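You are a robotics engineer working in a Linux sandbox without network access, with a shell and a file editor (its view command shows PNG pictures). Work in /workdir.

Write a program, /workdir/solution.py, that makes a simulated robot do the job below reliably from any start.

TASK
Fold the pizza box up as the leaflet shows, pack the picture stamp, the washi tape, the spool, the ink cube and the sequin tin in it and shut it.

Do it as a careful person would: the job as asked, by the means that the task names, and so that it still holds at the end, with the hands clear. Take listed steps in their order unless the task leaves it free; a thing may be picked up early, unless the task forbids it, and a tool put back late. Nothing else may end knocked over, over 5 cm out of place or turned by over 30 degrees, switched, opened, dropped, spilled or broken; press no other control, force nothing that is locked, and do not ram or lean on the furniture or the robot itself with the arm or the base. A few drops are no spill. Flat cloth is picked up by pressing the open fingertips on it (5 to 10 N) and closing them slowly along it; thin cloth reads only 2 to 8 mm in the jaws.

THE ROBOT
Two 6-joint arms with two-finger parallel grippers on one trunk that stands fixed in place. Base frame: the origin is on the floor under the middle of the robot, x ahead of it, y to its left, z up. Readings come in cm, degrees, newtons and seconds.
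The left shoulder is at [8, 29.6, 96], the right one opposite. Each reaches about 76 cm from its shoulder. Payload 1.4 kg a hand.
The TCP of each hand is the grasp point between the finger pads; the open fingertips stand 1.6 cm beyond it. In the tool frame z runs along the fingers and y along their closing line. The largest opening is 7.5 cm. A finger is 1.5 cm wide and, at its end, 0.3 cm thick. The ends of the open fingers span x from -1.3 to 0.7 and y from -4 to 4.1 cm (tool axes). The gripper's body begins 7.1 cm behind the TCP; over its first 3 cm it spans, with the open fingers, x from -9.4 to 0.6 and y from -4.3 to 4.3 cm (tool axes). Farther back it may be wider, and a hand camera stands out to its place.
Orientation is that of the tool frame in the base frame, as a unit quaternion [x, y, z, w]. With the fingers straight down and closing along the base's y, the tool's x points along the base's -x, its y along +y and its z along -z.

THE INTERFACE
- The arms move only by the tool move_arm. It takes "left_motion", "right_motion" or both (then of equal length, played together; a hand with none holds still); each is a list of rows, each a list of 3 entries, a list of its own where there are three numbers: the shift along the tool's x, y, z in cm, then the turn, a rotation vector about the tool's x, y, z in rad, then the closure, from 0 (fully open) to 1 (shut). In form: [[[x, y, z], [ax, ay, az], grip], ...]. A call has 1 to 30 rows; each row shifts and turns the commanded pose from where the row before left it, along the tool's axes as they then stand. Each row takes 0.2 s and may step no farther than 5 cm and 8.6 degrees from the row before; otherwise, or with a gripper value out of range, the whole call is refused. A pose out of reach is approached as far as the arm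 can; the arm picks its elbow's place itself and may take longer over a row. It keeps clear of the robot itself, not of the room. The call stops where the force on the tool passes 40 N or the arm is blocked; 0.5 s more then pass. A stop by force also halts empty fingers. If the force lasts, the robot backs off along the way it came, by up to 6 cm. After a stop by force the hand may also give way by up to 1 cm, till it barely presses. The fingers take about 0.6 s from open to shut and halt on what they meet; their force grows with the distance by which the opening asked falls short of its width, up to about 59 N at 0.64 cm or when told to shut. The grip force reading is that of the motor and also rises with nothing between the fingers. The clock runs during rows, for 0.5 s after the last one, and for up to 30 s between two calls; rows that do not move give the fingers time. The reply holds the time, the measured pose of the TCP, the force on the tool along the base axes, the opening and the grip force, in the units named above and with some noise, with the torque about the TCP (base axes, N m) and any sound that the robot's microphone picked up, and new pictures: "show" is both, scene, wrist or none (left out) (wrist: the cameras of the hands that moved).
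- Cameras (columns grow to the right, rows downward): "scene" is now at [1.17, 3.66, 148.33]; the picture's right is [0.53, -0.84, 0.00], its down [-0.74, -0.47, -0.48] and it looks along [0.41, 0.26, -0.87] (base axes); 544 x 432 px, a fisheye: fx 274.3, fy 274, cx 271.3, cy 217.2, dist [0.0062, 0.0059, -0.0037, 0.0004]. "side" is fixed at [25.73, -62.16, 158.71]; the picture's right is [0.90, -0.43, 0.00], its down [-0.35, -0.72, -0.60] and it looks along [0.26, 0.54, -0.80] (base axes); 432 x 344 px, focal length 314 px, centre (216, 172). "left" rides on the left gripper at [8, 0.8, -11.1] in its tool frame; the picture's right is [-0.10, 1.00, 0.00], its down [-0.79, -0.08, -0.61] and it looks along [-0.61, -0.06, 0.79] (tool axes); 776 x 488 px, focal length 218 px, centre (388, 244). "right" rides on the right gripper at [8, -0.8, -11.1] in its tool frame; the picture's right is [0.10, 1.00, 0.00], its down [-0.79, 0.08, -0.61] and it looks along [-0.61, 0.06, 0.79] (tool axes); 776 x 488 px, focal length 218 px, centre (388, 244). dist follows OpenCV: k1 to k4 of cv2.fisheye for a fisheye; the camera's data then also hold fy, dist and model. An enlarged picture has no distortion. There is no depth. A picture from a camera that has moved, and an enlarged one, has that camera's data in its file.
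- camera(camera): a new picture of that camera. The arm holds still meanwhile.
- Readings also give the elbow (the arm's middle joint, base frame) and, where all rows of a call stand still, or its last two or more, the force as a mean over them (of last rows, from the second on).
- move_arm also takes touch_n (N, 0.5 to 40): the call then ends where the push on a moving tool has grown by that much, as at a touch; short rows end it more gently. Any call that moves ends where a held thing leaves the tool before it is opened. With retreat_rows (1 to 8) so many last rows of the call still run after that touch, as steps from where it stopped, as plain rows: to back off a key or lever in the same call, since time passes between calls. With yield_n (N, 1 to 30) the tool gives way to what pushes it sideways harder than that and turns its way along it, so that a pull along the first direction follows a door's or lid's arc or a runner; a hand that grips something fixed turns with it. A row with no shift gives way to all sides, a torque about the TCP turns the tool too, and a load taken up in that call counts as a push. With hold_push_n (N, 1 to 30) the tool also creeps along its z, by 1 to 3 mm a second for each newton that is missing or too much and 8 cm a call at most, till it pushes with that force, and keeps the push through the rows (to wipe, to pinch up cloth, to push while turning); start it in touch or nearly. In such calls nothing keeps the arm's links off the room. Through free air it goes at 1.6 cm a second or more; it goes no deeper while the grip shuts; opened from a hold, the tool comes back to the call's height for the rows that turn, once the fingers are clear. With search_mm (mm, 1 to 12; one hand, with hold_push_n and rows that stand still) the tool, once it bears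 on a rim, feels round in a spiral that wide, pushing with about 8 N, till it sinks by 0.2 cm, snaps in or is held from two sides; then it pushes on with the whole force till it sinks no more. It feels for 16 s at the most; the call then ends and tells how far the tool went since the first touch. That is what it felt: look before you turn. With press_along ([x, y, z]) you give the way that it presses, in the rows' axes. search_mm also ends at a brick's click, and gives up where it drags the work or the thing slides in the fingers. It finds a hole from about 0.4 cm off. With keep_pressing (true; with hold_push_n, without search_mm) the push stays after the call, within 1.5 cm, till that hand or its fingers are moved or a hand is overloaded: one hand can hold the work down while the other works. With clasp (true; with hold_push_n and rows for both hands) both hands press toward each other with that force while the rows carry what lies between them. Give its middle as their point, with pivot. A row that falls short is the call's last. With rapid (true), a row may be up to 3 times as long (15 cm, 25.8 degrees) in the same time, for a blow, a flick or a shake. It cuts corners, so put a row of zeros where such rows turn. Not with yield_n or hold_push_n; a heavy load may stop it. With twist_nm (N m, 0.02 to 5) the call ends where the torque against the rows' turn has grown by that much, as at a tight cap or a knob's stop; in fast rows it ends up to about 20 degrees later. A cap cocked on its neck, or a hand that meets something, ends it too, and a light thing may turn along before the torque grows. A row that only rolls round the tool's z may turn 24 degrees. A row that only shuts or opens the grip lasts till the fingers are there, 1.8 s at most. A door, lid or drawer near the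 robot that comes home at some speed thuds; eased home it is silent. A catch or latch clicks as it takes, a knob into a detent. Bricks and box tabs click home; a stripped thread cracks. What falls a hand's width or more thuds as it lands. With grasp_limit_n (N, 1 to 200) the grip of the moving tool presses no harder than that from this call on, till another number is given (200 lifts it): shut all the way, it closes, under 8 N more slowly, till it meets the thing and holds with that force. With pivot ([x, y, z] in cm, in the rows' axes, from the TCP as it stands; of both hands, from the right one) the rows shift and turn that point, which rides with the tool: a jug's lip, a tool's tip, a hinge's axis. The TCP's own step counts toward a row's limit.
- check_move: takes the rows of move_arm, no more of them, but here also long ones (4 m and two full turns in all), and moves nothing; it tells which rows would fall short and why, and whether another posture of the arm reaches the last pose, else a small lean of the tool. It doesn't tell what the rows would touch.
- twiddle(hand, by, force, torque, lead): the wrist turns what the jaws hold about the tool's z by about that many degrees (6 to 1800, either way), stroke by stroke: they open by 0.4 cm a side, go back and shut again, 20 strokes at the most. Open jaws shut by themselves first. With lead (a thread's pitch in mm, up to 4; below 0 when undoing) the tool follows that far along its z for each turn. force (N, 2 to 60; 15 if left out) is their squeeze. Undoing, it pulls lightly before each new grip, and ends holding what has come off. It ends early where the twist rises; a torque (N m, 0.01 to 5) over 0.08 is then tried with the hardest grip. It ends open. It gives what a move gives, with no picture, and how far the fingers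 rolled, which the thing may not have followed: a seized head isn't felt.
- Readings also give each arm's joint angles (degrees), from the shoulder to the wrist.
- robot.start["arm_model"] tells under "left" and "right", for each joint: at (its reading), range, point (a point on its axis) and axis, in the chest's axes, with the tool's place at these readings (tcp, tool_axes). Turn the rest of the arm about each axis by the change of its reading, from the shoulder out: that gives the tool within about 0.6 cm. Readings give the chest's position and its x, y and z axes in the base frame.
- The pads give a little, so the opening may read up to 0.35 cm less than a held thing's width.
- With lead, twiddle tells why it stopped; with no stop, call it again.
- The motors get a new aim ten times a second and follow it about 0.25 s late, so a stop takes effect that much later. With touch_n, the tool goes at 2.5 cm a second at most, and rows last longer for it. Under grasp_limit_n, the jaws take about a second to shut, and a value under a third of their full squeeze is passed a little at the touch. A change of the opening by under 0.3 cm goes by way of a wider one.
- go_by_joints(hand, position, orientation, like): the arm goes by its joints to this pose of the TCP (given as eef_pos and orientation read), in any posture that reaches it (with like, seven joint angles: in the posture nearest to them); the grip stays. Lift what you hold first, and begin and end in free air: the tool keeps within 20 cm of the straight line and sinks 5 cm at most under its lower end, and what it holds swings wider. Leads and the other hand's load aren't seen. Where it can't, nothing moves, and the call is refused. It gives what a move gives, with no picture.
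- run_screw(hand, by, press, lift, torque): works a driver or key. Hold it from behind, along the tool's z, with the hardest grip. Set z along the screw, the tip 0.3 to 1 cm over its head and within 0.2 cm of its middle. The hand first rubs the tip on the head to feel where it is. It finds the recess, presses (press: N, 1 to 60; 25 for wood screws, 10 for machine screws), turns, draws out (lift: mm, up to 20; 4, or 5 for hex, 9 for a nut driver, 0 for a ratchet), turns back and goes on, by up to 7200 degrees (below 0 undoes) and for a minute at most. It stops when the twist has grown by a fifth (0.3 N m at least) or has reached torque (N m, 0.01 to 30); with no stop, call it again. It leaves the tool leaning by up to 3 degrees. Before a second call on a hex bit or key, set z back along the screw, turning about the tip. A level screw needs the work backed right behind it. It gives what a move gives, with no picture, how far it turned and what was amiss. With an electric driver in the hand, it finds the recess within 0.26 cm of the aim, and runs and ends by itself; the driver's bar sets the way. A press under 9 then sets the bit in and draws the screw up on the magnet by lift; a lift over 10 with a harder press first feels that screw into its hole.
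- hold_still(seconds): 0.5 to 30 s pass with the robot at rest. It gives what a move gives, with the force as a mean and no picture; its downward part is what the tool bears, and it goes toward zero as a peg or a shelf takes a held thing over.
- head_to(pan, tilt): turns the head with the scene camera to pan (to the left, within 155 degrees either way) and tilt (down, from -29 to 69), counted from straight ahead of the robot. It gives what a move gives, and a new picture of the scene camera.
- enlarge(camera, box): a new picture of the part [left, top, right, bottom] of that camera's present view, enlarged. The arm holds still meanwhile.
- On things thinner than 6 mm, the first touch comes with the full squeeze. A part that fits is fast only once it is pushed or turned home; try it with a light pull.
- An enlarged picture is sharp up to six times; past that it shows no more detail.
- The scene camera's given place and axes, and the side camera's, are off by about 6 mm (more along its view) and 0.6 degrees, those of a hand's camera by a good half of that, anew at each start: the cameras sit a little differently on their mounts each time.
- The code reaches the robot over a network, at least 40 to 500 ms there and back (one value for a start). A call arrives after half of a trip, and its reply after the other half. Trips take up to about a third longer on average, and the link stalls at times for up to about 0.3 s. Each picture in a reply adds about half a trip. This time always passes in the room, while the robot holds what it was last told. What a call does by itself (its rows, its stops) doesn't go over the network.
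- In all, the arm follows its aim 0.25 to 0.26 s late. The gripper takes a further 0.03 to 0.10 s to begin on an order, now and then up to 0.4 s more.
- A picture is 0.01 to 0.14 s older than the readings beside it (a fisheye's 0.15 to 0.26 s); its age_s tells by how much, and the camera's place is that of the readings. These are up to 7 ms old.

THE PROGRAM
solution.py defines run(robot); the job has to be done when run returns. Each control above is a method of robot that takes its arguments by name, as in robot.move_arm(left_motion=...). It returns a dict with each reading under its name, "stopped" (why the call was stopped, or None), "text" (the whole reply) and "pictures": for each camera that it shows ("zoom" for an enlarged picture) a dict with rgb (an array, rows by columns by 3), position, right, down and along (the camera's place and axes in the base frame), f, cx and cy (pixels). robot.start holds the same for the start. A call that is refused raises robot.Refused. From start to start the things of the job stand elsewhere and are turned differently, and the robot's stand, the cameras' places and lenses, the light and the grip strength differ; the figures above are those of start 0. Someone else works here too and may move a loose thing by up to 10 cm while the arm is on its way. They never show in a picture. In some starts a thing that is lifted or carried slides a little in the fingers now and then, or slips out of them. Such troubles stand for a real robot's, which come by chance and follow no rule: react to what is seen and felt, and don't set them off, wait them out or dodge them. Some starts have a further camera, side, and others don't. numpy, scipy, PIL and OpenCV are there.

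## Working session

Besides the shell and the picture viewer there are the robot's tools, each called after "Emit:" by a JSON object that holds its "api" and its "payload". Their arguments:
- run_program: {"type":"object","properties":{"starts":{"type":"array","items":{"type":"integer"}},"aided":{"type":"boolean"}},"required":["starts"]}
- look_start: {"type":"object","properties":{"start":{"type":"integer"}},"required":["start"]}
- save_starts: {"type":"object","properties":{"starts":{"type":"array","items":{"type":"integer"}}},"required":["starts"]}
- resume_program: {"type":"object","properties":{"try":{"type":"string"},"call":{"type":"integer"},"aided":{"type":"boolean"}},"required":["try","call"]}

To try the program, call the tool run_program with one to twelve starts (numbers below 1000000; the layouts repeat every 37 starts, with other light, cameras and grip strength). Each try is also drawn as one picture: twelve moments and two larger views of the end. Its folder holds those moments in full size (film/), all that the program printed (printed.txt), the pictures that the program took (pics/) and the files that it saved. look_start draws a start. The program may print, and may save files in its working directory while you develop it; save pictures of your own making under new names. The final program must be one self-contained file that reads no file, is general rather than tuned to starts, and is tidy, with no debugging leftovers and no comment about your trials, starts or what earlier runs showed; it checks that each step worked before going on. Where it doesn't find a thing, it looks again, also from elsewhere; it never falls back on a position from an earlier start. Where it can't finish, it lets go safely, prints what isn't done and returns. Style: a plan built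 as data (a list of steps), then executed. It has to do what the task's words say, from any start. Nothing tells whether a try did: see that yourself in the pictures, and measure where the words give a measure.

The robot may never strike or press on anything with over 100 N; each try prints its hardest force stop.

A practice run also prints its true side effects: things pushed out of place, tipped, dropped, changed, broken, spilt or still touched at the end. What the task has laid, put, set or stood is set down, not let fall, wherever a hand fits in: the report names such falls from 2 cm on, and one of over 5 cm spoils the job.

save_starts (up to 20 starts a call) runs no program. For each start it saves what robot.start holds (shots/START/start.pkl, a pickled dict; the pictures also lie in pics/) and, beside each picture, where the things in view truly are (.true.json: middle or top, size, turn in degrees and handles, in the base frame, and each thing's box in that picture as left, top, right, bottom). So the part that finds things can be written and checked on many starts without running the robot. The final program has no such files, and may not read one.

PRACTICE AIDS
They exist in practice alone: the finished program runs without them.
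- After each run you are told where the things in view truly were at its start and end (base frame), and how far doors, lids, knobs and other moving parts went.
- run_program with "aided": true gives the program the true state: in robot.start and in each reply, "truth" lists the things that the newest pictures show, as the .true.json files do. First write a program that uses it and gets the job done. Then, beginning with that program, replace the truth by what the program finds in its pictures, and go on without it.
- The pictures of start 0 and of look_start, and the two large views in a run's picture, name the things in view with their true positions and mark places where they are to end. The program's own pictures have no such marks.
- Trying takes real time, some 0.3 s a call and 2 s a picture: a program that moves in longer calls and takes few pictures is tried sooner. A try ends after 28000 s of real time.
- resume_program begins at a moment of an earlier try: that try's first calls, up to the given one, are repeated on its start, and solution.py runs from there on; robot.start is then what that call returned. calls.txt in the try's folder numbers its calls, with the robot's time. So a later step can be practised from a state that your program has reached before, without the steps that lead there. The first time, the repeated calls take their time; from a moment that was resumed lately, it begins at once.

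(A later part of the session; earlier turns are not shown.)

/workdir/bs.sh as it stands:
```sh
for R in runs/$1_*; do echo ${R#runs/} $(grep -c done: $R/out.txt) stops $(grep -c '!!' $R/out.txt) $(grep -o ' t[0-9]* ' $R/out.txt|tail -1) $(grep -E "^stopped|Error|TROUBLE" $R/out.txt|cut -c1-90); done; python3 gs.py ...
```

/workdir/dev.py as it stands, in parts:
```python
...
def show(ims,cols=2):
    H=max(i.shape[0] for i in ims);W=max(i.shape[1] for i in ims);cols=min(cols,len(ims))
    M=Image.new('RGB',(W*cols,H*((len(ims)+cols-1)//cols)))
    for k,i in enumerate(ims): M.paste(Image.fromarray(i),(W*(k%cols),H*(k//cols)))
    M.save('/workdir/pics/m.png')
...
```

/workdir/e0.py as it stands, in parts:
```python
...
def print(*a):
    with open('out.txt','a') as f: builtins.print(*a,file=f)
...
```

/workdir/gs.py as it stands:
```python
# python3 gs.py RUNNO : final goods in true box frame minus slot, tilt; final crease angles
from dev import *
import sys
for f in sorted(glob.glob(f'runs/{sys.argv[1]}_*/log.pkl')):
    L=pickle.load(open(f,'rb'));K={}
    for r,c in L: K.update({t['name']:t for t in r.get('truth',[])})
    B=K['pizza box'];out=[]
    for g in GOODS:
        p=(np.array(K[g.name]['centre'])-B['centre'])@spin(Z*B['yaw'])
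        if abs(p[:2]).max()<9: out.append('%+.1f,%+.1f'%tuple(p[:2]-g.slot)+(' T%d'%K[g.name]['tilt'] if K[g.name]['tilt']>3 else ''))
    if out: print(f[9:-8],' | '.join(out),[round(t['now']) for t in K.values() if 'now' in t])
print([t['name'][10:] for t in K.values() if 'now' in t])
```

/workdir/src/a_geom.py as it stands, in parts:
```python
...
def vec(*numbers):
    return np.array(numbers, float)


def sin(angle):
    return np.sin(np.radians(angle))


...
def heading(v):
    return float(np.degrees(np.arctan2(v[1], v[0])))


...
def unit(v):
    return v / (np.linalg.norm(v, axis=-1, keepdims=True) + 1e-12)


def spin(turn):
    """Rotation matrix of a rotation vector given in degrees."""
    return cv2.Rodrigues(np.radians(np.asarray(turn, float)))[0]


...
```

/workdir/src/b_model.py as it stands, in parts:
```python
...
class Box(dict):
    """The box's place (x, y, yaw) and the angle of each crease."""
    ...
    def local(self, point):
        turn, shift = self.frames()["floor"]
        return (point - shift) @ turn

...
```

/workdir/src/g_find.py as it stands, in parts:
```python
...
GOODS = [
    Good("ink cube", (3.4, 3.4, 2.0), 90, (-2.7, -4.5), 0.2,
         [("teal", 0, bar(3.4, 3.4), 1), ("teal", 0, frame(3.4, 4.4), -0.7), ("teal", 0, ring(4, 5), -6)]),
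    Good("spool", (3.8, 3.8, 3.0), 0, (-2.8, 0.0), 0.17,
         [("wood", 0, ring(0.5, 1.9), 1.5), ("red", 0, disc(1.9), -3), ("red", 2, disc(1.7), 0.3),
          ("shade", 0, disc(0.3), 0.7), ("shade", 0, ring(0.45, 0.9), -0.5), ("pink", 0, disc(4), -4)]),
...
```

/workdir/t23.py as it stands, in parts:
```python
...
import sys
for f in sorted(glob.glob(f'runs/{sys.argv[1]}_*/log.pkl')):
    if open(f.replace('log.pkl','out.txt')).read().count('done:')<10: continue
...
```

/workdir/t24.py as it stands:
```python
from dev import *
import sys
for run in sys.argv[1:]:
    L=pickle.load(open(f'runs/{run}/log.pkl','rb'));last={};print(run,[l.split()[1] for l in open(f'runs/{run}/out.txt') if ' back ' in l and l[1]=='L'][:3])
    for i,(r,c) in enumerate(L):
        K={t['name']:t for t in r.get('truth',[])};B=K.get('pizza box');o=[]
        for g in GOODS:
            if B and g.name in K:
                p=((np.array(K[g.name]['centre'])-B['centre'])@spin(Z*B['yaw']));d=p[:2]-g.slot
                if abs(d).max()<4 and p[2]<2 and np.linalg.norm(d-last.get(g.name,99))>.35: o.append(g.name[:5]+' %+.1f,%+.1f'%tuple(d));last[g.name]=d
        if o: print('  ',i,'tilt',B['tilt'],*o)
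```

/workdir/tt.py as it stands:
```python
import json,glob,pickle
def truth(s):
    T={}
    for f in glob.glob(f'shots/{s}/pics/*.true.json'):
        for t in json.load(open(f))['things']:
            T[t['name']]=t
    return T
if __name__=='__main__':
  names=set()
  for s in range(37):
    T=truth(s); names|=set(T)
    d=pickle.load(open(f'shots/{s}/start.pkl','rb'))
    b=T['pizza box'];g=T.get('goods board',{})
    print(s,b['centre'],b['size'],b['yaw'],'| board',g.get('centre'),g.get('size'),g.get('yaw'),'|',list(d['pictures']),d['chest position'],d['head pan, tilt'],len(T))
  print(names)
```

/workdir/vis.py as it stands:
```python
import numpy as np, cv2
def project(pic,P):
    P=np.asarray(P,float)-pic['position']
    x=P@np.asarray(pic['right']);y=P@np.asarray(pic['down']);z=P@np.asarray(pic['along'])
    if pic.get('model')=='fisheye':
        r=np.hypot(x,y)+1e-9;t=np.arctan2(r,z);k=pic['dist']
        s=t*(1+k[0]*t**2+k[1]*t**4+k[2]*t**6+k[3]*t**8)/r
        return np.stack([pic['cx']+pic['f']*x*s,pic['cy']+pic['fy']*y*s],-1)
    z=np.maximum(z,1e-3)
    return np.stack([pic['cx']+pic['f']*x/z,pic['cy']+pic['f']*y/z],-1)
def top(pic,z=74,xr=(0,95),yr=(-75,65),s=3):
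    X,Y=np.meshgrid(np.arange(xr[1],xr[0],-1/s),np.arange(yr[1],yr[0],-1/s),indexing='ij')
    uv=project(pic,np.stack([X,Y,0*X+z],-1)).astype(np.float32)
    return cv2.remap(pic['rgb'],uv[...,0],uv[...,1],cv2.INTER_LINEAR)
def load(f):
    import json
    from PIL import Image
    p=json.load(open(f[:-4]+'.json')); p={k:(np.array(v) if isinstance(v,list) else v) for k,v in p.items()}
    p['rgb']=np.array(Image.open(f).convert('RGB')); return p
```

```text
truly, at the start (base frame, cm): pizza box middle [46.3, -16.4, 74.1], turned -15.0 degrees; picture stamp middle [50.3, 31.0, 75.9], turned -68.0 degrees; pizza box inside top [46.3, -16.2, 74.3], turned -15.0 degrees; washi tape middle [59.1, 33.7, 75.7], turned -74.0 degrees; spool middle [56.7, 25.3, 76.3], turned -74.0 degrees; ink cube middle [47.6, 22.5, 75.8], turned -83.0 degrees; sequin tin middle [41.5, 28.4, 75.9], turned -74.0 degrees; pizza box left back ear middle [38.8, -2.9, 74.1], turned to 0.0 degrees (shut 90.0, open 0.0); pizza box left side middle [35.9, -13.7, 74.1], turned to -0.0 degrees (shut 90.0, open 0.0); pizza box left lid wing middle [42.5, 7.6, 74.1], turned to 0.0 degrees (shut 90.0, open 0.0); pizza box back wall middle [49.1, -5.5, 74.1], turned to -0.0 degrees (shut 90.0, open 0.0); goods board middle [51.3, 27.7, 74.4], turned -74.0 degrees; pizza box left front ear middle [33.1, -24.6, 74.1], turned to -0.0 degrees (shut 90.0, open 0.0); pizza box lid middle [51.8, 4.8, 74.1], turned to 0.0 degrees (shut 90.0, open 0.0); pizza box lid flap middle [54.4, 14.7, 74.1], turned to 0.0 degrees (shut 90.0, open 0.0); pizza box front wall middle [43.5, -27.3, 74.1], turned to -0.0 degrees (shut 90.0, open 0.0)
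truly, at the end (base frame, cm): pizza box middle [45.2, -14.9, 74.1], turned 11.0 degrees; picture stamp middle [47.5, -10.2, 75.4], turned -78.0 degrees; pizza box inside top [45.2, -14.8, 74.3], turned 11.0 degrees; washi tape middle [41.1, -9.8, 75.2], turned -124.0 degrees; spool middle [42.1, -14.7, 75.8], turned -122.0 degrees; ink cube middle [43.1, -19.4, 75.3], turned -79.0 degrees; sequin tin middle [47.7, -16.9, 75.4], turned -106.0 degrees; pizza box left front ear middle [41.7, -24.1, 76.7], turned to 89.6 degrees (shut 90.0, open 0.0); pizza box wall top middle [46.8, -23.1, 79.3], turned to 88.1 degrees (shut 90.0, open 0.0); pizza box front wall middle [46.9, -23.4, 76.7], turned to 89.5 degrees (shut 90.0, open 0.0); pizza box inner wall middle [46.8, -22.8, 76.8], turned to 92.3 degrees (shut 90.0, open 0.0); pizza box lid flap middle [46.7, -22.4, 76.8], turned to 84.8 degrees (shut 90.0, open 0.0); pizza box left side middle [37.2, -16.5, 76.7], turned to 89.7 degrees (shut 90.0, open 0.0); pizza box left lid wing middle [37.6, -16.0, 77.1], turned to 90.3 degrees (shut 90.0, open 0.0); goods board middle [51.3, 27.6, 74.4], turned -74.0 degrees; pizza box right front ear middle [52.0, -22.1, 76.7], turned to 89.6 degrees (shut 90.0, open 0.0)
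truly, parts that move: pizza box left back ear turns from 90 (shut) to 0 (open) degrees: 0 at the start, -40.9 to 162 on the way, 89.5 at the end; pizza box left side turns from 90 (shut) to 0 (open) degrees: -0 at the start, -0 to 151.5 on the way, 89.7 at the end; pizza box left lid wing turns from 90 (shut) to 0 (open) degrees: 0 at the start, 0 to 164.8 on the way, 90.3 at the end; pizza box back wall turns from 90 (shut) to 0 (open) degrees: -0 at the start, -3.2 to 90.5 on the way, 87.6 at the end; pizza box left front ear turns from 90 (shut) to 0 (open) degrees: -0 at the start, -40.4 to 156 on the way, 89.6 at the end; pizza box lid turns from 90 (shut) to 0 (open) degrees: 0 at the start, -1.3 to 93.8 on the way, 93.5 at the end; pizza box lid flap turns from 90 (shut) to 0 (open) degrees: 0 at the start, 0 to 121.9 on the way, 84.8 at the end; pizza box front wall turns from 90 (shut) to 0 (open) degrees: -0 at the start, -0.2 to 90.5 on the way, 89.5 at the end

start 34: the program ran to its end; ended at 2406 s after 1120 calls; force stops 3, the hardest at 53 N; side effects: none; picture: runs/098_start34/film.png
truly, at the start (base frame, cm): pizza box middle [36.9, -29.0, 74.1], turned -170.0 degrees; picture stamp middle [34.0, 11.2, 75.9], turned -19.0 degrees; pizza box inside top [37.0, -29.2, 74.3], turned -170.0 degrees; washi tape middle [37.7, 19.7, 75.7], turned -25.0 degrees; spool middle [42.5, 12.4, 76.3], turned -25.0 degrees; ink cube middle [38.7, 3.6, 75.8], turned -34.0 degrees; sequin tin middle [30.2, 2.9, 75.9], turned -25.0 degrees; pizza box wall top middle [34.6, -15.1, 74.1], turned to -0.0 degrees (shut 90.0, open 0.0); pizza box inner wall middle [34.1, -12.3, 74.1], turned to -0.0 degrees (shut 90.0, open 0.0); pizza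 box right front ear middle [24.5, -19.7, 74.1], turned to -0.0 degrees (shut 90.0, open 0.0); pizza box front wall middle [35.1, -18.0, 74.1], turned to -0.0 degrees (shut 90.0, open 0.0); pizza box right side middle [26.4, -30.8, 74.1], turned to -0.0 degrees (shut 90.0, open 0.0); pizza box left front ear middle [45.6, -16.2, 74.1], turned to -0.0 degrees (shut 90.0, open 0.0); pizza box left side middle [47.5, -27.2, 74.1], turned to -0.0 degrees (shut 90.0, open 0.0); goods board middle [37.1, 9.8, 74.4], turned -25.0 degrees; pizza box right back ear middle [28.3, -41.8, 74.1], turned to 0.0 degrees (shut 90.0, open 0.0)
truly, at the end (base frame, cm): pizza box middle [39.1, -21.2, 74.1], turned -170.0 degrees; picture stamp middle [36.0, -22.7, 75.4], turned 86.0 degrees; pizza box inside top [39.2, -21.3, 74.3], turned -170.0 degrees; washi tape middle [42.7, -22.7, 75.2], turned -77.0 degrees; spool middle [41.2, -19.0, 75.8], turned -70.0 degrees; ink cube middle [40.3, -15.1, 75.3], turned -80.0 degrees; sequin tin middle [35.6, -16.9, 75.4], turned -102.0 degrees; pizza box lid flap middle [41.5, -35.0, 91.2], turned to 93.5 degrees (shut 90.0, open 0.0); pizza box lid middle [41.6, -35.9, 83.0], turned to 73.2 degrees (shut 90.0, open 0.0); pizza box right lid wing middle [33.9, -35.3, 83.6], turned to 95.0 degrees (shut 90.0, open 0.0); pizza box left lid wing middle [48.7, -32.7, 83.6], turned to 96.7 degrees (shut 90.0, open 0.0); pizza box right back ear middle [35.1, -29.6, 76.7], turned to 103.4 degrees (shut 90.0, open 0.0); pizza box left back ear middle [45.8, -27.8, 76.7], turned to 103.4 degrees (shut 90.0, open 0.0); pizza box right side middle [31.1, -22.5, 76.7], turned to 89.6 degrees (shut 90.0, open 0.0); pizza box left side middle [47.2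, -19.8, 76.7], turned to 89.0 degrees (shut 90.0, open 0.0); pizza box back wall middle [41.0, -32.2, 74.5], turned to 8.2 degrees (shut 90.0, open 0.0)
truly, parts that move: pizza box wall top turns from 90 (shut) to 0 (open) degrees: -0 at the start, -2.3 to 97.1 on the way, 84.8 at the end; pizza box inner wall turns from 90 (shut) to 0 (open) degrees: -0 at the start, -0.4 to 109 on the way, 94.4 at the end; pizza box right front ear turns from 90 (shut) to 0 (open) degrees: -0 at the start, -36.8 to 156.8 on the way, 89.6 at the end; pizza box front wall turns from 90 (shut) to 0 (open) degrees: -0 at the start, -4 to 90.5 on the way, 89.5 at the end; pizza box right side turns from 90 (shut) to 0 (open) degrees: -0 at the start, -0.3 to 150.5 on the way, 89.6 at the end; pizza box left front ear turns from 90 (shut) to 0 (open) degrees: -0 at the start, -38.5 to 156.9 on the way, 89.6 at the end; pizza box left side turns from 90 (shut) to 0 (open) degrees: -0 at the start, -0 to 151.1 on the way, 89 at the end; pizza box right back ear turns from 90 (shut) to 0 (open) degrees: 0 at the start, -37.2 to 162.7 on the way, 103.4 at the end

start 35: the program ran to its end; ended at 1535 s after 760 calls; force stops 2, the hardest at 40 N; side effects: none; picture: runs/098_start35/film.png
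truly, at the start (base frame, cm): pizza box middle [33.0, -30.9, 74.1], turned -172.0 degrees; picture stamp middle [43.1, 7.2, 75.9], turned -79.0 degrees; pizza box inside top [33.0, -31.1, 74.3], turned -172.0 degrees; washi tape middle [52.2, 8.3, 75.7], turned -85.0 degrees; spool middle [48.3, 0.5, 76.3], turned -85.0 degrees; ink cube middle [38.8, -0.6, 75.8], turned -94.0 degrees; sequin tin middle [33.9, 6.4, 75.9], turned -85.0 degrees; pizza box front wall middle [31.4, -19.8, 74.1], turned to -0.0 degrees (shut 90.0, open 0.0); pizza box wall top middle [31.0, -17.0, 74.1], turned to -0.0 degrees (shut 90.0, open 0.0); pizza box inner wall middle [30.6, -14.1, 74.1], turned to -0.0 degrees (shut 90.0, open 0.0); pizza box left front ear middle [42.0, -18.3, 74.1], turned to -0.0 degrees (shut 90.0, open 0.0); goods board middle [43.4, 3.8, 74.4], turned -85.0 degrees; pizza box right front ear middle [20.8, -21.3, 74.1], turned to -0.0 degrees (shut 90.0, open 0.0); pizza box left side middle [43.6, -29.4, 74.1], turned to -0.0 degrees (shut 90.0, open 0.0); pizza box right side middle [22.4, -32.4, 74.1], turned to -0.0 degrees (shut 90.0, open 0.0); pizza box back wall middle [34.6, -42.1, 74.1], turned to -0.0 degrees (shut 90.0, open 0.0)
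truly, at the end (base frame, cm): pizza box middle [33.4, -18.0, 74.1], turned -170.0 degrees; picture stamp middle [30.9, -21.5, 75.4], turned 100.0 degrees; pizza box inside top [33.5, -18.1, 74.3], turned -170.0 degrees; washi tape middle [37.0, -22.5, 75.2], turned 145.0 degrees; spool middle [36.2, -17.9, 75.8], turned -16.0 degrees; ink cube middle [35.4, -13.2, 75.3], turned -81.0 degrees; sequin tin middle [29.9, -15.6, 75.4], turned -47.0 degrees; pizza box right lid wing middle [29.7, -40.3, 79.5], turned to 90.2 degrees (shut 90.0, open 0.0); pizza box lid flap middle [38.8, -47.2, 81.5], turned to 66.5 degrees (shut 90.0, open 0.0); pizza box lid middle [37.3, -39.1, 77.5], turned to -1.2 degrees (shut 90.0, open 0.0); pizza box left lid wing middle [44.8, -37.6, 79.5], turned to 89.8 degrees (shut 90.0, open 0.0); pizza box right back ear middle [29.6, -27.0, 76.8], turned to 91.5 degrees (shut 90.0, open 0.0); pizza box back wall middle [35.4, -28.9, 74.8], turned to 15.3 degrees (shut 90.0, open 0.0); pizza box left back ear middle [40.1, -25.2, 76.6], turned to 90.3 degrees (shut 90.0, open 0.0); pizza box right side middle [25.4, -19.4, 76.7], turned to 89.0 degrees (shut 90.0, open 0.0); pizza box left side middle [41.4, -16.5, 76.7], turned to 91.1 degrees (shut 90.0, open 0.0)
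truly, parts that move: pizza box front wall turns from 90 (shut) to 0 (open) degrees: -0 at the start, -6 to 90.5 on the way, 89.5 at the end; pizza box wall top turns from 90 (shut) to 0 (open) degrees: -0 at the start, -0.3 to 97.2 on the way, 81.6 at the end; pizza box inner wall turns from 90 (shut) to 0 (open) degrees: -0 at the start, -0.1 to 108.8 on the way, 97.5 at the end; pizza box left front ear turns from 90 (shut) to 0 (open) degrees: -0 at the start, -31.8 to 148.1 on the way, 89.6 at the end; pizza box right front ear turns from 90 (shut) to 0 (open) degrees: -0 at the start, -25.6 to 154.3 on the way, 89.6 at the end; pizza box left side turns from 90 (shut) to 0 (open) degrees: -0 at the start, -0 to 149.4 on the way, 91.1 at the end; pizza box right side turns from 90 (shut) to 0 (open) degrees: -0 at the start, -0 to 147.1 on the way, 89 at the end; pizza box back wall turns from 90 (shut) to 0 (open) degrees: -0 at the start, -0.6 to 15.3 on the way, 15.3 at the end

start 14: the program ran to its end; ended at 1905 s after 858 calls; force stops 4, the hardest at 41 N; side effects: none; picture: runs/098_start14/film.png
truly, at the start (base frame, cm): pizza box middle [44.0, -9.5, 74.1], turned 153.0 degrees; picture stamp middle [36.2, 26.5, 75.9], turned -180.0 degrees; pizza box inside top [43.9, -9.7, 74.3], turned 153.0 degrees; washi tape middle [35.5, 17.3, 75.7], turned 174.0 degrees; spool middle [28.6, 22.7, 76.3], turned 174.0 degrees; ink cube middle [29.4, 32.2, 75.8], turned 165.0 degrees; sequin tin middle [37.1, 35.7, 75.9], turned 174.0 degrees; pizza box right side middle [34.4, -4.7, 74.1], turned to -0.0 degrees (shut 90.0, open 0.0); pizza box right back ear middle [29.4, -14.7, 74.1], turned to 0.0 degrees (shut 90.0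, open 0.0); pizza box right front ear middle [39.4, 5.3, 74.1], turned to -0.0 degrees (shut 90.0, open 0.0); goods board middle [32.8, 26.8, 74.4], turned 174.0 degrees; pizza box back wall middle [38.9, -19.6, 74.1], turned to -0.0 degrees (shut 90.0, open 0.0); pizza box right lid wing middle [25.3, -25.1, 74.1], turned to 0.0 degrees (shut 90.0, open 0.0); pizza box front wall middle [49.0, 0.5, 74.1], turned to -0.0 degrees (shut 90.0, open 0.0); pizza box wall top middle [50.3, 3.1, 74.1], turned to -0.0 degrees (shut 90.0, open 0.0); pizza box lid middle [34.2, -29.1, 74.1], turned to 0.0 degrees (shut 90.0, open 0.0)
truly, at the end (base frame, cm): pizza box middle [46.1, 3.9, 74.1], turned 164.0 degrees; picture stamp middle [42.5, 2.3, 75.4], turned 72.0 degrees; pizza box inside top [46.1, 3.8, 74.3], turned 164.0 degrees; washi tape middle [47.9, 0.5, 75.2], turned 76.0 degrees; spool middle [48.9, 4.4, 75.8], turned 21.0 degrees; ink cube middle [50.5, 8.7, 75.3], turned -14.0 degrees; sequin tin middle [44.6, 9.0, 75.4], turned 54.0 degrees; goods board middle [33.1, 27.0, 74.4], turned 175.0 degrees; pizza box right front ear middle [43.4, 13.4, 76.8], turned to 89.9 degrees (shut 90.0, open 0.0); pizza box wall top middle [48.4, 12.0, 79.3], turned to 83.9 degrees (shut 90.0, open 0.0); pizza box front wall middle [48.5, 12.3, 76.7], turned to 89.5 degrees (shut 90.0, open 0.0); pizza box inner wall middle [48.3, 11.6, 76.8], turned to 95.2 degrees (shut 90.0, open 0.0); pizza box right side middle [38.3, 6.2, 76.7], turned to 88.8 degrees (shut 90.0, open 0.0); pizza box lid middle [43.7, -4.6, 85.9], turned to 57.8 degrees (shut 90.0, open 0.0); pizza box lid flap middle [45.0, 0.0, 92.7], turned to 91.6 degrees (shut 90.0, open 0.0); pizza box left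 front ear middle [53.5, 10.5, 76.8], turned to 89.9 degrees (shut 90.0, open 0.0)
truly, parts that move: pizza box right side turns from 90 (shut) to 0 (open) degrees: -0 at the start, -0 to 146.8 on the way, 88.8 at the end; pizza box right back ear turns from 90 (shut) to 0 (open) degrees: 0 at the start, -11 to 161.2 on the way, 93.7 at the end; pizza box right front ear turns from 90 (shut) to 0 (open) degrees: -0 at the start, -24.6 to 155.9 on the way, 89.9 at the end; pizza box back wall turns from 90 (shut) to 0 (open) degrees: -0 at the start, -4.4 to 90.5 on the way, 52.8 at the end; pizza box right lid wing turns from 90 (shut) to 0 (open) degrees: 0 at the start, 0 to 152.7 on the way, 83.9 at the end; pizza box front wall turns from 90 (shut) to 0 (open) degrees: -0 at the start, -8.6 to 90.5 on the way, 89.5 at the end; pizza box wall top turns from 90 (shut) to 0 (open) degrees: -0 at the start, -1.1 to 97.1 on the way, 83.9 at the end; pizza box lid turns from 90 (shut) to 0 (open) degrees: 0 at the start, -1.3 to 92.2 on the way, 57.8 at the end

start 15: the program ran to its end; ended at 1958 s after 875 calls; force stops 2, the hardest at 40 N; side effects: none; picture: runs/098_start15/film.png
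truly, at the start (base frame, cm): pizza box middle [47.5, -18.6, 74.1], turned -168.0 degrees; picture stamp middle [47.8, 22.5, 75.9], turned 29.0 degrees; pizza box inside top [47.6, -18.8, 74.3], turned -168.0 degrees; washi tape middle [44.1, 30.9, 75.7], turned 23.0 degrees; spool middle [52.7, 29.5, 76.3], turned 23.0 degrees; ink cube middle [56.6, 20.7, 75.8], turned 14.0 degrees; sequin tin middle [51.4, 14.0, 75.9], turned 23.0 degrees; pizza box right front ear middle [34.8, -9.8, 74.1], turned to -0.0 degrees (shut 90.0, open 0.0); pizza box inner wall middle [44.1, -2.0, 74.1], turned to -0.0 degrees (shut 90.0, open 0.0); pizza box wall top middle [44.7, -4.8, 74.1], turned to -0.0 degrees (shut 90.0, open 0.0); pizza box right side middle [37.0, -20.8, 74.1], turned to -0.0 degrees (shut 90.0, open 0.0); pizza box front wall middle [45.3, -7.6, 74.1], turned to -0.0 degrees (shut 90.0, open 0.0); goods board middle [51.0, 23.8, 74.4], turned 23.0 degrees; pizza box left front ear middle [55.7, -5.5, 74.1], turned to -0.0 degrees (shut 90.0, open 0.0); pizza box right back ear middle [39.3, -31.7, 74.1], turned to 0.0 degrees (shut 90.0, open 0.0); pizza box left side middle [58.0, -16.5, 74.1], turned to -0.0 degrees (shut 90.0, open 0.0)
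truly, at the end (base frame, cm): pizza box middle [41.4, -7.1, 74.1], turned -171.0 degrees; picture stamp middle [38.9, -10.1, 75.4], turned -80.0 degrees; pizza box inside top [41.5, -7.3, 74.3], turned -171.0 degrees; washi tape middle [44.5, -9.9, 75.2], turned -28.0 degrees; spool middle [43.9, -5.8, 75.8], turned -26.0 degrees; ink cube middle [43.1, -1.4, 75.3], turned -83.0 degrees; sequin tin middle [37.9, -4.0, 75.4], turned -12.0 degrees; pizza box right back ear middle [37.5, -16.2, 76.7], turned to 89.9 degrees (shut 90.0, open 0.0); pizza box back wall middle [42.8, -15.8, 76.7], turned to 87.7 degrees (shut 90.0, open 0.0); goods board middle [51.0, 23.8, 74.4], turned 23.0 degrees; pizza box left back ear middle [48.0, -14.5, 76.7], turned to 89.5 degrees (shut 90.0, open 0.0); pizza box right lid wing middle [33.9, -8.8, 77.0], turned to 88.7 degrees (shut 90.0, open 0.0); pizza box right side middle [33.4, -8.5, 76.7], turned to 89.6 degrees (shut 90.0, open 0.0); pizza box lid middle [41.5, -7.8, 79.0], turned to 94.1 degrees (shut 90.0, open 0.0); pizza box left lid wing middle [48.8, -6.4, 77.0], turned to 98.0 degrees (shut 90.0, open 0.0)
truly, parts that move: pizza box right front ear turns from 90 (shut) to 0 (open) degrees: -0 at the start, -42.9 to 155.2 on the way, 89.6 at the end; pizza box inner wall turns from 90 (shut) to 0 (open) degrees: -0 at the start, -0.4 to 107.6 on the way, 90.9 at the end; pizza box wall top turns from 90 (shut) to 0 (open) degrees: -0 at the start, -0.1 to 97.1 on the way, 89.1 at the end; pizza box right side turns from 90 (shut) to 0 (open) degrees: -0 at the start, -0 to 152.3 on the way, 89.6 at the end; pizza box front wall turns from 90 (shut) to 0 (open) degrees: -0 at the start, -2.1 to 90.5 on the way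, 89.5 at the end; pizza box left front ear turns from 90 (shut) to 0 (open) degrees: -0 at the start, -28.3 to 156.5 on the way, 89.6 at the end; pizza box right back ear turns from 90 (shut) to 0 (open) degrees: 0 at the start, -43.3 to 162.6 on the way, 89.9 at the end; pizza box left side turns from 90 (shut) to 0 (open) degrees: -0 at the start, -0 to 148.4 on the way, 89.6 at the end

start 18: the program ran to its end; ended at 2009 s after 947 calls; force stops 5, the hardest at 40 N; side effects: none; picture: runs/098_start18/film.png
truly, at the start (base frame, cm): pizza box middle [48.6, -18.5, 74.1], turned -176.0 degrees; picture stamp middle [47.9, 18.3, 75.9], turned 146.0 degrees; pizza box inside top [48.6, -18.7, 74.3], turned -176.0 degrees; washi tape middle [42.1, 11.1, 75.7], turned 140.0 degrees; spool middle [39.5, 19.5, 76.3], turned 140.0 degrees; ink cube middle [45.6, 26.9, 75.8], turned 131.0 degrees; sequin tin middle [53.9, 25.3, 75.9], turned 140.0 degrees; goods board middle [45.4, 20.5, 74.4], turned 140.0 degrees; pizza box right front ear middle [37.0, -8.1, 74.1], turned to -0.0 degrees (shut 90.0, open 0.0); pizza box right side middle [37.9, -19.4, 74.1], turned to -0.0 degrees (shut 90.0, open 0.0); pizza box wall top middle [47.5, -4.5, 74.1], turned to -0.0 degrees (shut 90.0, open 0.0); pizza box front wall middle [47.7, -7.3, 74.1], turned to -0.0 degrees (shut 90.0, open 0.0); pizza box inner wall middle [47.3, -1.6, 74.1], turned to -0.0 degrees (shut 90.0, open 0.0); pizza box right back ear middle [38.8, -30.5, 74.1], turned to 0.0 degrees (shut 90.0, open 0.0); pizza box left front ear middle [58.4, -6.5, 74.1], turned to -0.0 degrees (shut 90.0, open 0.0); pizza box back wall middle [49.4, -29.7, 74.1], turned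 to -0.0 degrees (shut 90.0, open 0.0)
truly, at the end (base frame, cm): pizza box middle [40.2, -10.1, 74.1], turned -167.0 degrees; picture stamp middle [38.2, -14.1, 75.4], turned 103.0 degrees; pizza box inside top [40.3, -10.2, 74.3], turned -167.0 degrees; washi tape middle [44.3, -14.5, 75.2], turned -29.0 degrees; spool middle [43.1, -9.4, 75.8], turned 46.0 degrees; ink cube middle [41.7, -5.0, 75.3], turned 100.0 degrees; sequin tin middle [36.7, -7.7, 75.4], turned 64.0 degrees; pizza box right back ear middle [37.0, -19.4, 76.7], turned to 89.5 degrees (shut 90.0, open 0.0); pizza box back wall middle [42.2, -18.6, 76.7], turned to 87.5 degrees (shut 90.0, open 0.0); goods board middle [45.9, 20.6, 74.4], turned 141.0 degrees; pizza box right lid wing middle [32.8, -12.2, 77.3], turned to 89.6 degrees (shut 90.0, open 0.0); pizza box left back ear middle [47.3, -17.0, 76.7], turned to 89.4 degrees (shut 90.0, open 0.0); pizza box right side middle [32.3, -12.0, 76.7], turned to 89.7 degrees (shut 90.0, open 0.0); pizza box lid middle [40.4, -10.8, 79.3], turned to 92.0 degrees (shut 90.0, open 0.0); pizza box left lid wing middle [47.6, -8.7, 77.3], turned to 95.9 degrees (shut 90.0, open 0.0); pizza box left side middle [48.2, -8.2, 76.7], turned to 89.3 degrees (shut 90.0, open 0.0)
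truly, parts that move: pizza box right front ear turns from 90 (shut) to 0 (open) degrees: -0 at the start, -33.9 to 155.6 on the way, 89.6 at the end; pizza box right side turns from 90 (shut) to 0 (open) degrees: -0 at the start, -0 to 149.9 on the way, 89.7 at the end; pizza box wall top turns from 90 (shut) to 0 (open) degrees: -0 at the start, -0.2 to 91.3 on the way, 84.9 at the end; pizza box front wall turns from 90 (shut) to 0 (open) degrees: -0 at the start, -4.4 to 90.5 on the way, 89.5 at the end; pizza box inner wall turns from 90 (shut) to 0 (open) degrees: -0 at the start, -0.2 to 134.6 on the way, 94.3 at the end; pizza box right back ear turns from 90 (shut) to 0 (open) degrees: 0 at the start, -34.4 to 161.3 on the way, 89.5 at the end; pizza box left front ear turns from 90 (shut) to 0 (open) degrees: -0 at the start, -27.3 to 155.8 on the way, 89.6 at the end; pizza box back wall turns from 90 (shut) to 0 (open) degrees: -0 at the start, -1.1 to 90.5 on the way, 87.5 at the end
```

```bash
cd /workdir; N=$(ls -dt runs/*|head -1|cut -c6-8); sh bs.sh $N | cut -c1-150; sort -n sim_all.txt | awk '{$2=$3=$4=$5=$6="";printf "%s; ",$0}'
```

```text
098_start10 8 stops 4 t1556 stopped, as the sequin tin did not come right in 7 attempts; not done: pack the goods, rai
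098_start14 10 stops 5 t1885 stopped, as the lid did not come right in 4 attempts; not done: shut the lid, press the ta
098_start15 11 stops 3 t1952
098_start16 1 stops 0 t663 stopped, as the right side did not come right in 18 attempts; not done: stand the sides up
098_start17 1 stops 1 t412 stopped, as the right side did not come right in 18 attempts; not done: stand the sides up
098_start18 11 stops 9 t2004
098_start19 10 stops 5 t1701 stopped, as the lid did not come right in 4 attempts; not done: shut the lid, press the ta
098_start23 11 stops 0 t1553
098_start34 9 stops 7 t2402 TypeError: 'NoneType' object is not subscriptable
098_start35 10 stops 3 t1525 stopped, as the lid cannot be reached; not done: shut the lid, press the tabs home
098_start5 11 stops 1 t1929
098_start9 10 stops 5 t2514 stopped, as the lid did not come right in 4 attempts; not done: shut the lid, press the ta
start10 +1.2,-1.5 | -0.1,-2.1 | +0.2,-2.5 | -8.8,-2.6 [90, 90, 90, 84, 95, 92, 0, 90, 87, 0, 61, 99, 91, 89]
start14 -0.2,-1.3 | +0.2,-1.3 | +0.0,-2.1 | -0.2,-1.7 | +0.0,-0.9 [89, 94, 90, 53, 84, 90, 84, 58, 92, 88, 92, 89, 90, 95]
start15 +0.1,-0.9 | +0.1,-0.9 | +0.1,-1.6 | -0.0,-0.8 | -0.1,-0.8 [90, 91, 89, 90, 90, 90, 90, 90, 89, 94, 88, 85, 98, 90]
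start18 +0.1,-0.1 | -0.2,-0.0 | -0.3,+0.3 | -0.1,-0.3 | -0.2,+0.0 [90, 90, 85, 90, 94, 90, 90, 88, 90, 92, 88, 96, 89, 89]
start19 -0.0,-0.9 | +0.1,-1.3 | -0.2,-2.1 | +0.1,-1.4 | +0.3,-0.9 [89, 85, 89, 46, 47, 61, 90, 85, 87, 92, 89, 90, 89, 89]
start23 -0.2,+0.5 | -0.2,+0.8 | -0.4,+0.9 | -0.9,+0.4 | +0.2,+0.8 [90, 90, 90, 88, 90, 94, 90, 85, 92, 88, 90, 90, 90, 96]
start34 +0.5,-1.3 | +0.3,-1.8 | -0.6,-2.8 | -0.3,-2.0 | +0.3,-2.5 [85, 94, 90, 90, 90, 90, 89, 103, 8, 95, 73, 103, 97, 94]
start35 -0.1,+0.1 | +0.0,+0.4 | -0.1,+0.2 | +0.0,-0.2 | +0.1,-0.4 [90, 82, 98, 90, 90, 91, 89, 15, 90, 92, -1, 90, 90, 66]
start5 +0.3,-1.5 | +0.3,-1.0 | +0.6,-0.8 | +0.3,-1.5 | +0.5,-2.1 [90, 90, 90, 90, 87, 90, 83, 97, 88, 90, 96, 89, 89, 90]
start9 -3.5,+0.5 | -3.1,+1.2 | -0.1,-0.8 T180 | +0.0,-0.7 | +0.0,-0.0 [90, 92, 90, 76, 103, 94, 50, 90, 90, 43, 52, 93, 93, 92]
['right front ear', 'right side', 'front wall', 'wall top', 'inner wall', 'right back ear', 'back wall', 'left front ear', 'right lid wing', 'lid', 'l
0      0 ||rc|rc||rc||rc||rc||; 1      0 rp|||||rc||rc||rc||; 2      0 lp|||||rc||||rc||; 3      0 ||rc|||lc||||||; 4      0 ||rcrc|||||rc||||; 5      1 rc||rcrc|||lc||lc||||; 6      0 rp||rcrc|||||||||; 7      1 lc||rcrc|||rc||lc||||; 8      0 ||lc|||rc||rc||||; 9      1 ||rc||rc|rc||||rc||; 10      0 rp||rcrc||rc||||||rc|; 11      2 ||rc||rc|||||||; 12      0 lc||lc|lc||lc||||||; 13      0 ||rc||rc|||||||; 14      0 ||lc|||||||||; 15      0 rp||rc|||||||||; 16      0 rp||rc||rc|||||||; 17      1 rp||rc|rc||rc||||rc||; 18      0 rp||rc||rc|||||||; 19      1 |||||||rc||rc||; 20      1 rc|||||||||||; 21      0 rc||||rc|||||||; 22      0 rc||||rc|||||rc||; 23      0 rp||rc|||rc||rc||rc||; 24      0 ||rc||rc|||||||; 25      0 rp||rc|||rc||||||; 26      0 ||rc|rc||||||||; 27      2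 |||||||rc||||; 28      0 rc|||rc||||||||; 29      0 ||lc|||rc||||rc||; 30      0 rp||lc|||||||||; 31      0 ||rc|||lc||||||; 32      0 rp||rc|rc||||||||; 33      0 ||rc||rc|||||||; 34      0 rc||rc|rc|rc|||||rc||; 35      0 rprc||rc|rc|rc|||||rc||; 36      1 lc||rc|||rc||rc||||; 
```

```bash
cd /workdir && python3 t24.py 098_start{5,10,14,15,18,19,23,34,35,9} | awk '/^098/{printf "\n%s:",$1;next}{$2="";printf "%s;",$0}' | sed 's/  */ /g' | cut -c1-700; grep -E "spot|sight" runs/098_start10/out.txt | tail -n +6 | cut -c1-70 | head -40
```

```text
098_start5:627 0 spool +0.2,-0.5;638 0 sequi +0.3,-0.7;649 0 pictu +0.3,-1.8;665 0 ink c +0.1,-0.7;676 0 washi +0.5,-0.4;701 0 ink c +0.4,-1.4 spool +0.4,-1.0 washi +0.6,-0.9 sequi +0.4,-1.5 pictu +0.5,-2.1;
098_start10:540 0 ink c -0.1,+0.7;556 0 ink c +0.0,-0.1;565 0 ink c +0.0,-0.6 spool -0.3,-0.6;566 0 spool -0.4,+0.1;570 0 spool -0.2,+0.7;584 0 washi -0.0,+0.0;609 0 ink c +1.0,-0.5;613 0 ink c +1.2,-1.6 spool -0.1,-2.2 washi +0.1,-2.6;
098_start14:581 0 ink c -0.0,-0.6;592 0 ink c -0.1,+0.1;604 0 spool +0.3,-0.2;614 0 washi +0.0,-1.1;625 0 sequi -0.1,-0.6;636 0 pictu -0.1,-0.2;655 0 ink c -0.2,-0.6 spool +0.2,-0.9 washi +0.0,-1.5 sequi -0.2,-1.2;691 0 ink c -0.1,-1.0 spool +0.3,-1.2 washi +0.0,-2.1 pictu -0.0,-0.8;702 0 sequi -0.1,-1.6;704 0 ink c -0.2,-1.3;
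098_start15:629 0 ink c -0.2,-0.8;641 0 ink c +0.1,-0.3;652 0 spool +0.1,-0.3;664 0 washi +0.1,-1.4;676 0 sequi -0.0,-0.1;687 0 pictu -0.0,-0.7;703 0 ink c +0.0,-0.7 spool +0.1,-0.9 washi +0.1,-1.7 sequi -0.0,-0.7;
098_start18:676 0 ink c +0.2,+0.2;687 0 spool +0.0,+0.8;698 0 spool -0.2,+0.3;713 0 washi -0.2,+1.2;724 0 washi -0.2,+0.3;736 0 sequi -0.1,+0.2;747 0 pictu -0.1,+0.1;765 0 sequi -0.2,-0.3;
098_start19:556 0 washi +0.2,+0.6;577 0 ink c +0.1,+0.6;588 0 spool +0.1,+0.8;599 0 sequi +0.2,+0.0;616 0 pictu +0.3,+0.4;642 0 ink c -0.1,+0.2 spool -0.0,+0.4 washi +0.1,+0.2 sequi +0.1,-0.4;648 0 ink c -0.0,-0.1;655 0 spool +0.1,+0.1 sequi +0.1,-0.9;658 1 washi +0.1,+0.5;661 0 washi -0.0,-0.4;662 0 spool +0.1,-0.8 washi -0.2,-1.7 pictu +0.3,-0.5;670 0 ink c -0.0,-0.7 spool +0.1,-1.2 washi -0.2,-2.1 pictu +0.3,-0.8;677 0 sequi +0.1,-1.2;
098_start23:467 0 ink c -0.2,+1.8;480 0 ink c -0.3,+0.8;494 0 spool -0.1,+1.2;505 0 washi -0.3,+1.2;525 0 sequi -1.0,+0.7;537 0 pictu +0.2,+0.8;565 0 washi -0.2,+0.8;567 0 spool -0.2,+0.8;
098_start34:717 0 ink c -0.0,-1.1;730 0 ink c +0.0,+0.7;741 0 spool -0.1,+0.7;775 0 washi +0.3,+0.8;786 0 sequi -0.0,+0.5;854 0 pictu +0.1,-0.5;871 0 ink c +0.2,+0.3;873 0 spool -0.1,+0.3;883 0 sequi -0.1,+0.1;892 0 ink c +0.4,-1.0 spool +0.1,-2.0 washi -0.8,-3.0 pictu +0.3,-1.8;893 0 sequi -0.1,-0.4;905 0 sequi -0.2,-2.0 pictu +0.4,-2.4;908 0 spool +0.4,-1.7;912 0 washi -0.5,-2.8;
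098_start35:572 0 ink c -0.1,+0.3;583 0 spool +0.1,+0.6;594 0 washi -0.0,+0.3;605 0 sequi +0.1,+0.0;616 0 pictu +0.1,-0.3;
098_start9:695 0 ink c +0.1,+0.9;738 0 spool +0.3,+2.0;749 0 spool +0.3,+1.0;760 0 washi +0.2,+0.3;761 0 spool +0.3,+1.7;763 37 ink c -3.0,+1.1 spool -3.0,+1.6;765 0 ink c -3.4,+0.9;850 0 sequi +0.1,+0.2;864 0 pictu -0.0,+0.0;880 0 sequi +0.1,-0.1;895 0 sequi +0.0,-0.5;920 0 washi -0.1,-0.8;929 0 ink c -3.5,+0.5 spool -3.1,+1.2;
 spot 626 ink cube [57.4 12.9 74.8] [-0.4  0.1]
 spot 628 ink cube [57.1 13.  74.8] [-0.7  0.2]
 sight ink cube [57.  13.  74.9]
 spot 639 ink cube [44.9 -9.5 74.3] [-0.2  0.2]
 spot 643 spool [49.3 13.  74.8] [0.9 1.8]
 spot 645 spool [49.2 13.2 74.8] [0.8 2. ]
 sight spool None
 spot 647 spool [49.2 13.2 74.8] [0.8 2. ]
 spot 650 spool [49.2 12.9 74.8] [0.8 1.7]
 spot 652 spool [49.1 13.1 74.8] [0.7 1.9]
 sight spool [48.9 12.9 75.1]
 spot 663 spool [ 44.1 -13.1  74.3] [-1.9 -0.4]
 spot 666 spool [48.3 -9.8 74.3] [2.3 2.9]
 spot 668 spool [ 47.  -12.3  74.3] [1.  0.4]
 sight spool None
 spot 671 spool [ 47.2 -12.6  74.3] [1.2 0.1]
 spot 673 spool [ 47.  -12.5  74.3] [1.  0.2]
 sight spool [ 46.6 -12.7  74.8]
 spot 684 spool [ 46.8 -13.3  74.3] [0.2 0.6]
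 spot 687 washi tape [45.4  4.7 74.8] [0.6 1.5]
 spot 689 washi tape [45.3  4.7 74.8] [0.5 1.5]
 sight washi tape None
 spot 692 washi tape [45.4  4.6 74.8] [0.6 1.4]
 spot 694 washi tape [45.3  4.6 74.8] [0.5 1.4]
 sight washi tape [45.3  4.6 74.9]
 spot 705 washi tape [ 47.6 -17.7  74.3] [0.1 0.4]
 spot 709 sequin tin [63.   6.3 74.8] [0.  0.2]
 spot 711 sequin tin [62.9  6.3 74.8] [-0.1  0.2]
 sight sequin tin [62.8  6.4 74.9]
 spot 716 sequin tin [59.3 12.9 74.8] [-0.2  0.1]
 spot 719 sequin tin [59.2 12.9 74.8] [-0.3  0.1]
 spot 721 sequin tin [59.1 12.9 74.8] [-0.4  0.1]
 sight sequin tin [59.  12.9 74.9]
 spot 729 sequin tin None None
 spot 731 sequin tin None None
 spot 733 sequin tin None None
 spot 736 sequin tin [52.3 -5.4 74. ] [ 4.2 -0.6]
 spot 739 sequin tin None None
 spot 741 sequin tin [48.  -6.4 74.3] [0.4 0.8]
 sight sequin tin None
```

```bash
cd /workdir && cat > t25.py <<'E'
# placements: in-hand offset at the look over the box vs. outcome
from dev import *
import sys
ims=[]
for f in sorted(glob.glob(f'runs/{sys.argv[1]}_*/log.pkl')):
    L=pickle.load(open(f,'rb'));D=pickle.load(open(f.replace('log.','data.'),'rb'))
    for k,d in enumerate(D):
        T={t['name']:t for t in d['truth']};B=T.get('pizza box')
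        for g in GOODS:
            if B and g.name in T and T[g.name]['centre'][2]>80 and d['width']<5:
                box=Box(d['box']);tip=box.local(d['tip']+d['error'][:3]);R=spin(-Z*box['yaw'])@spin(d['error'][3:])@d['turn']
                fw=unit(-R[:,0]*(1,1,0));lean=np.degrees(np.arccos(-R[2,2]))
                p=(np.array(T[g.name]['centre'])-B['centre']+Z*.14)@spin(Z*B['yaw'])-Z*g.size[2]/2
                nominal=-fw*(sin(lean)-.5)-Z*(.35+.6*sin(lean));off=p-tip-nominal
                tr=[]
                for r,c in L[d['call']:d['call']+4]:
                    K={t['name']:t for t in r.get('truth',[])}
                    if g.name in K and 'pizza box' in K:
                        q=(np.array(K[g.name]['centre'])-K['pizza box']['centre'])@spin(Z*K['pizza box']['yaw']);tr.append(round((q-vec(*g.slot,0))@fw,1))
                print(f[14:-8],k,d['arm'][0],g.name[:5],'lean',round(lean),'fw',round(heading(fw)),'inhand fwd %+.1f z %+.1f'%(off@fw,off[2]),'tilt',T[g.name]['tilt'],'placed fwd',*tr)
                if f'{f[14:-8]}:{k}' in sys.argv: ims.append(cv2.imdecode(d['pic']['rgb'],1)[60:380,228:548])
if ims: show(ims,4)
E
python3 t25.py 098
```

```text
10 74 l ink c lean 25 fw 91 inhand fwd +0.7 z -0.3 tilt 1 placed fwd 0.6 0.7 0.7 0.7
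10 76 r spool lean 29 fw 90 inhand fwd -1.0 z +0.3 tilt 1 placed fwd -0.4 -0.7 -0.7 -0.7
10 78 r spool lean 18 fw -90 inhand fwd +0.1 z -0.4 tilt 1 placed fwd -0.7 -0.7 -0.7 -0.7
10 80 r washi lean 19 fw 90 inhand fwd -0.6 z +0.2 tilt 1 placed fwd -0.1 0.0 0.0 0.0
10 82 l sequi lean 18 fw 120 inhand fwd +1.1 z -2.8 tilt 7 placed fwd 0.8 0.8 0.8 0.8
14 79 l ink c lean 6 fw 90 inhand fwd -0.5 z +0.3 tilt 5 placed fwd -0.5 -0.6 -0.6 -0.6
14 81 l ink c lean 18 fw 91 inhand fwd +0.1 z -0.4 tilt 0 placed fwd 0.1 0.1 0.1 0.1
14 83 l spool lean 17 fw 121 inhand fwd -0.5 z +0.0 tilt 1 placed fwd -0.4 -0.3 -0.3 -0.3
14 85 l washi lean 26 fw 90 inhand fwd -1.0 z +0.6 tilt 1 placed fwd -1.1 -1.1 -1.1 -1.1
14 87 l sequi lean 19 fw 90 inhand fwd -0.6 z +0.2 tilt 4 placed fwd -0.6 -0.6 -0.6 -0.6
14 89 l pictu lean 18 fw 90 inhand fwd -0.3 z +0.1 tilt 2 placed fwd -0.2 -0.2 -0.2 -0.2
15 84 l ink c lean 18 fw 91 inhand fwd -0.4 z +0.3 tilt 1 placed fwd -0.7 -0.8 -0.8 -0.8
15 86 l ink c lean 18 fw 90 inhand fwd -0.2 z +0.1 tilt 0 placed fwd -0.2 -0.3 -0.2 -0.2
15 88 l spool lean 18 fw 120 inhand fwd -0.3 z +0.3 tilt 2 placed fwd -0.4 -0.3 -0.3 -0.3
15 90 l washi lean 26 fw 120 inhand fwd -0.8 z +0.4 tilt 1 placed fwd -1.1 -1.2 -1.2 -1.2
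15 92 l sequi lean 18 fw 120 inhand fwd -0.2 z +0.3 tilt 1 placed fwd -0.1 -0.1 -0.1 -0.1
15 94 l pictu lean 18 fw 90 inhand fwd -0.7 z +0.3 tilt 1 placed fwd -0.7 -0.7 -0.7 -0.7
18 89 l ink c lean 18 fw 90 inhand fwd +0.6 z -0.0 tilt 1 placed fwd 0.3 0.2 0.2 0.2
18 91 l spool lean 26 fw 90 inhand fwd +0.9 z -0.7 tilt 1 placed fwd 0.8 0.8 0.8 0.8
18 93 l spool lean 25 fw 90 inhand fwd +0.5 z -0.1 tilt 1 placed fwd 0.3 0.3 0.3 0.3
18 95 r washi lean 16 fw -91 inhand fwd -0.7 z +0.2 tilt 7 placed fwd -1.2 -1.2 -1.2 -1.2
18 97 r washi lean 17 fw -90 inhand fwd +0.3 z +0.2 tilt 3 placed fwd -0.2 -0.3 -0.3 -0.3
18 99 l sequi lean 17 fw 91 inhand fwd +0.5 z -0.5 tilt 2 placed fwd 0.2 0.2 0.2 0.2
18 101 l pictu lean 25 fw 90 inhand fwd +0.5 z -0.3 tilt 2 placed fwd 0.2 0.1 0.1 0.1
19 70 r washi lean 16 fw -60 inhand fwd -0.3 z -0.0 tilt 15 placed fwd -0.2 -0.4 -0.4 -0.4
19 73 l ink c lean 31 fw -91 inhand fwd -0.6 z +0.1 tilt 3 placed fwd -0.5 -0.6 -0.6 -0.6
19 75 l spool lean 26 fw -90 inhand fwd -0.1 z +0.0 tilt 2 placed fwd -0.7 -0.8 -0.8 -0.8
19 77 l sequi lean 32 fw -91 inhand fwd -0.1 z +0.1 tilt 2 placed fwd -0.0 -0.0 0.0 0.0
19 79 l pictu lean 26 fw -90 inhand fwd -0.3 z +0.2 tilt 4 placed fwd -0.3 -0.4 -0.4 -0.4
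23 61 l ink c lean 33 fw -91 inhand fwd -1.5 z +0.0 tilt 2 placed fwd -1.8 -1.7 -1.7 -1.7
23 63 r ink c lean 18 fw 90 inhand fwd +0.6 z -0.3 tilt 1 placed fwd 0.7 0.7 0.7 0.7
23 65 l spool lean 18 fw -60 inhand fwd -0.4 z +0.1 tilt 1 placed fwd -1.1 -1.1 -1.1 -1.1
23 67 l washi lean 18 fw -60 inhand fwd -0.5 z -0.1 tilt 2 placed fwd -0.9 -1.2 -1.1 -1.1
23 69 l sequi lean 31 fw -60 inhand fwd -1.1 z +0.0 tilt 1 placed fwd -1.4 -1.1 -1.1 -1.1
23 71 l pictu lean 26 fw -90 inhand fwd -0.6 z +0.3 tilt 1 placed fwd -0.5 -0.8 -0.8 -0.8
34 99 r ink c lean 20 fw -90 inhand fwd +1.2 z -1.3 tilt 1 placed fwd 1.6 1.2 1.1 14.0
34 100 l ink c lean 18 fw 91 inhand fwd +1.0 z -0.8 tilt 1 placed fwd 0.7 0.7 0.7 0.7
34 102 l spool lean 26 fw 89 inhand fwd +0.4 z -0.5 tilt 2 placed fwd 1.0 0.7 0.7 0.7
34 104 l washi lean 32 fw 90 inhand fwd +0.5 z -0.6 tilt 14 placed fwd 0.9 0.8 0.8 0.8
34 106 l sequi lean 18 fw 91 inhand fwd +0.8 z -0.8 tilt 1 placed fwd 0.6 0.5 -17.0 -17.3
34 107 l sequi lean 26 fw 90 inhand fwd +0.3 z -1.1 tilt 1 placed fwd 0.5 0.6 0.7 0.7
34 110 r pictu lean 5 fw -91 inhand fwd +0.7 z -1.5 tilt 1 placed fwd 0.5 0.5 0.5 0.5
35 80 r ink c lean 18 fw -90 inhand fwd -0.2 z +0.3 tilt 0 placed fwd -0.4 -0.3 -0.3 -0.3
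35 82 r spool lean 18 fw -90 inhand fwd -0.1 z -0.1 tilt 1 placed fwd -0.6 -0.6 -0.6 -0.6
35 84 r washi lean 17 fw 91 inhand fwd -0.0 z -0.1 tilt 12 placed fwd 0.4 0.3 0.3 0.3
35 86 r sequi lean 18 fw -90 inhand fwd -0.1 z -0.0 tilt 1 placed fwd 0.1 -0.0 -0.0 -0.0
35 88 r pictu lean 17 fw 91 inhand fwd -0.2 z -0.2 tilt 1 placed fwd -0.3 -0.3 -0.3 -0.3
5 84 l spool lean 26 fw 150 inhand fwd -0.2 z +0.0 tilt 1 placed fwd -0.4 -0.4 -0.4 -0.4
5 86 l sequi lean 27 fw 90 inhand fwd -0.5 z +0.1 tilt 11 placed fwd -0.6 -0.7 -0.8 -0.8
5 88 l pictu lean 31 fw 90 inhand fwd -1.6 z +0.3 tilt 1 placed fwd -1.8 -1.8 -1.8 -1.8
5 91 l ink c lean 26 fw -90 inhand fwd -0.1 z -0.0 tilt 13 placed fwd 0.8 0.7 0.5 0.5
5 93 l washi lean 18 fw 120 inhand fwd -0.2 z +0.2 tilt 1 placed fwd -0.6 -0.6 -0.6 -0.6
9 91 l ink c lean 27 fw 90 inhand fwd +0.8 z -0.1 tilt 4 placed fwd 1.0 0.9 0.9 0.9
9 93 r spool lean 15 fw -90 inhand fwd -0.7 z +0.3 tilt 16 placed fwd -1.7 -1.7 -2.0 -2.0
9 95 r spool lean 17 fw -89 inhand fwd -0.2 z +0.2 tilt 1 placed fwd -0.9 -1.0 -1.0 -1.0
9 97 r washi lean 18 fw -89 inhand fwd -0.1 z -1.3 tilt 6 placed fwd -0.6 -0.3 12.9 12.9
9 100 l washi lean 32 fw 90 inhand fwd -0.1 z -0.4 tilt 180 placed fwd 0.6 0.4 0.4 0.4
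9 102 l sequi lean 18 fw 120 inhand fwd +0.1 z -0.3 tilt 1 placed fwd 0.2 0.2 0.2 0.2
9 104 l pictu lean 26 fw 90 inhand fwd +0.1 z -0.3 tilt 1 placed fwd 0.1 0.0 0.0 0.0
```

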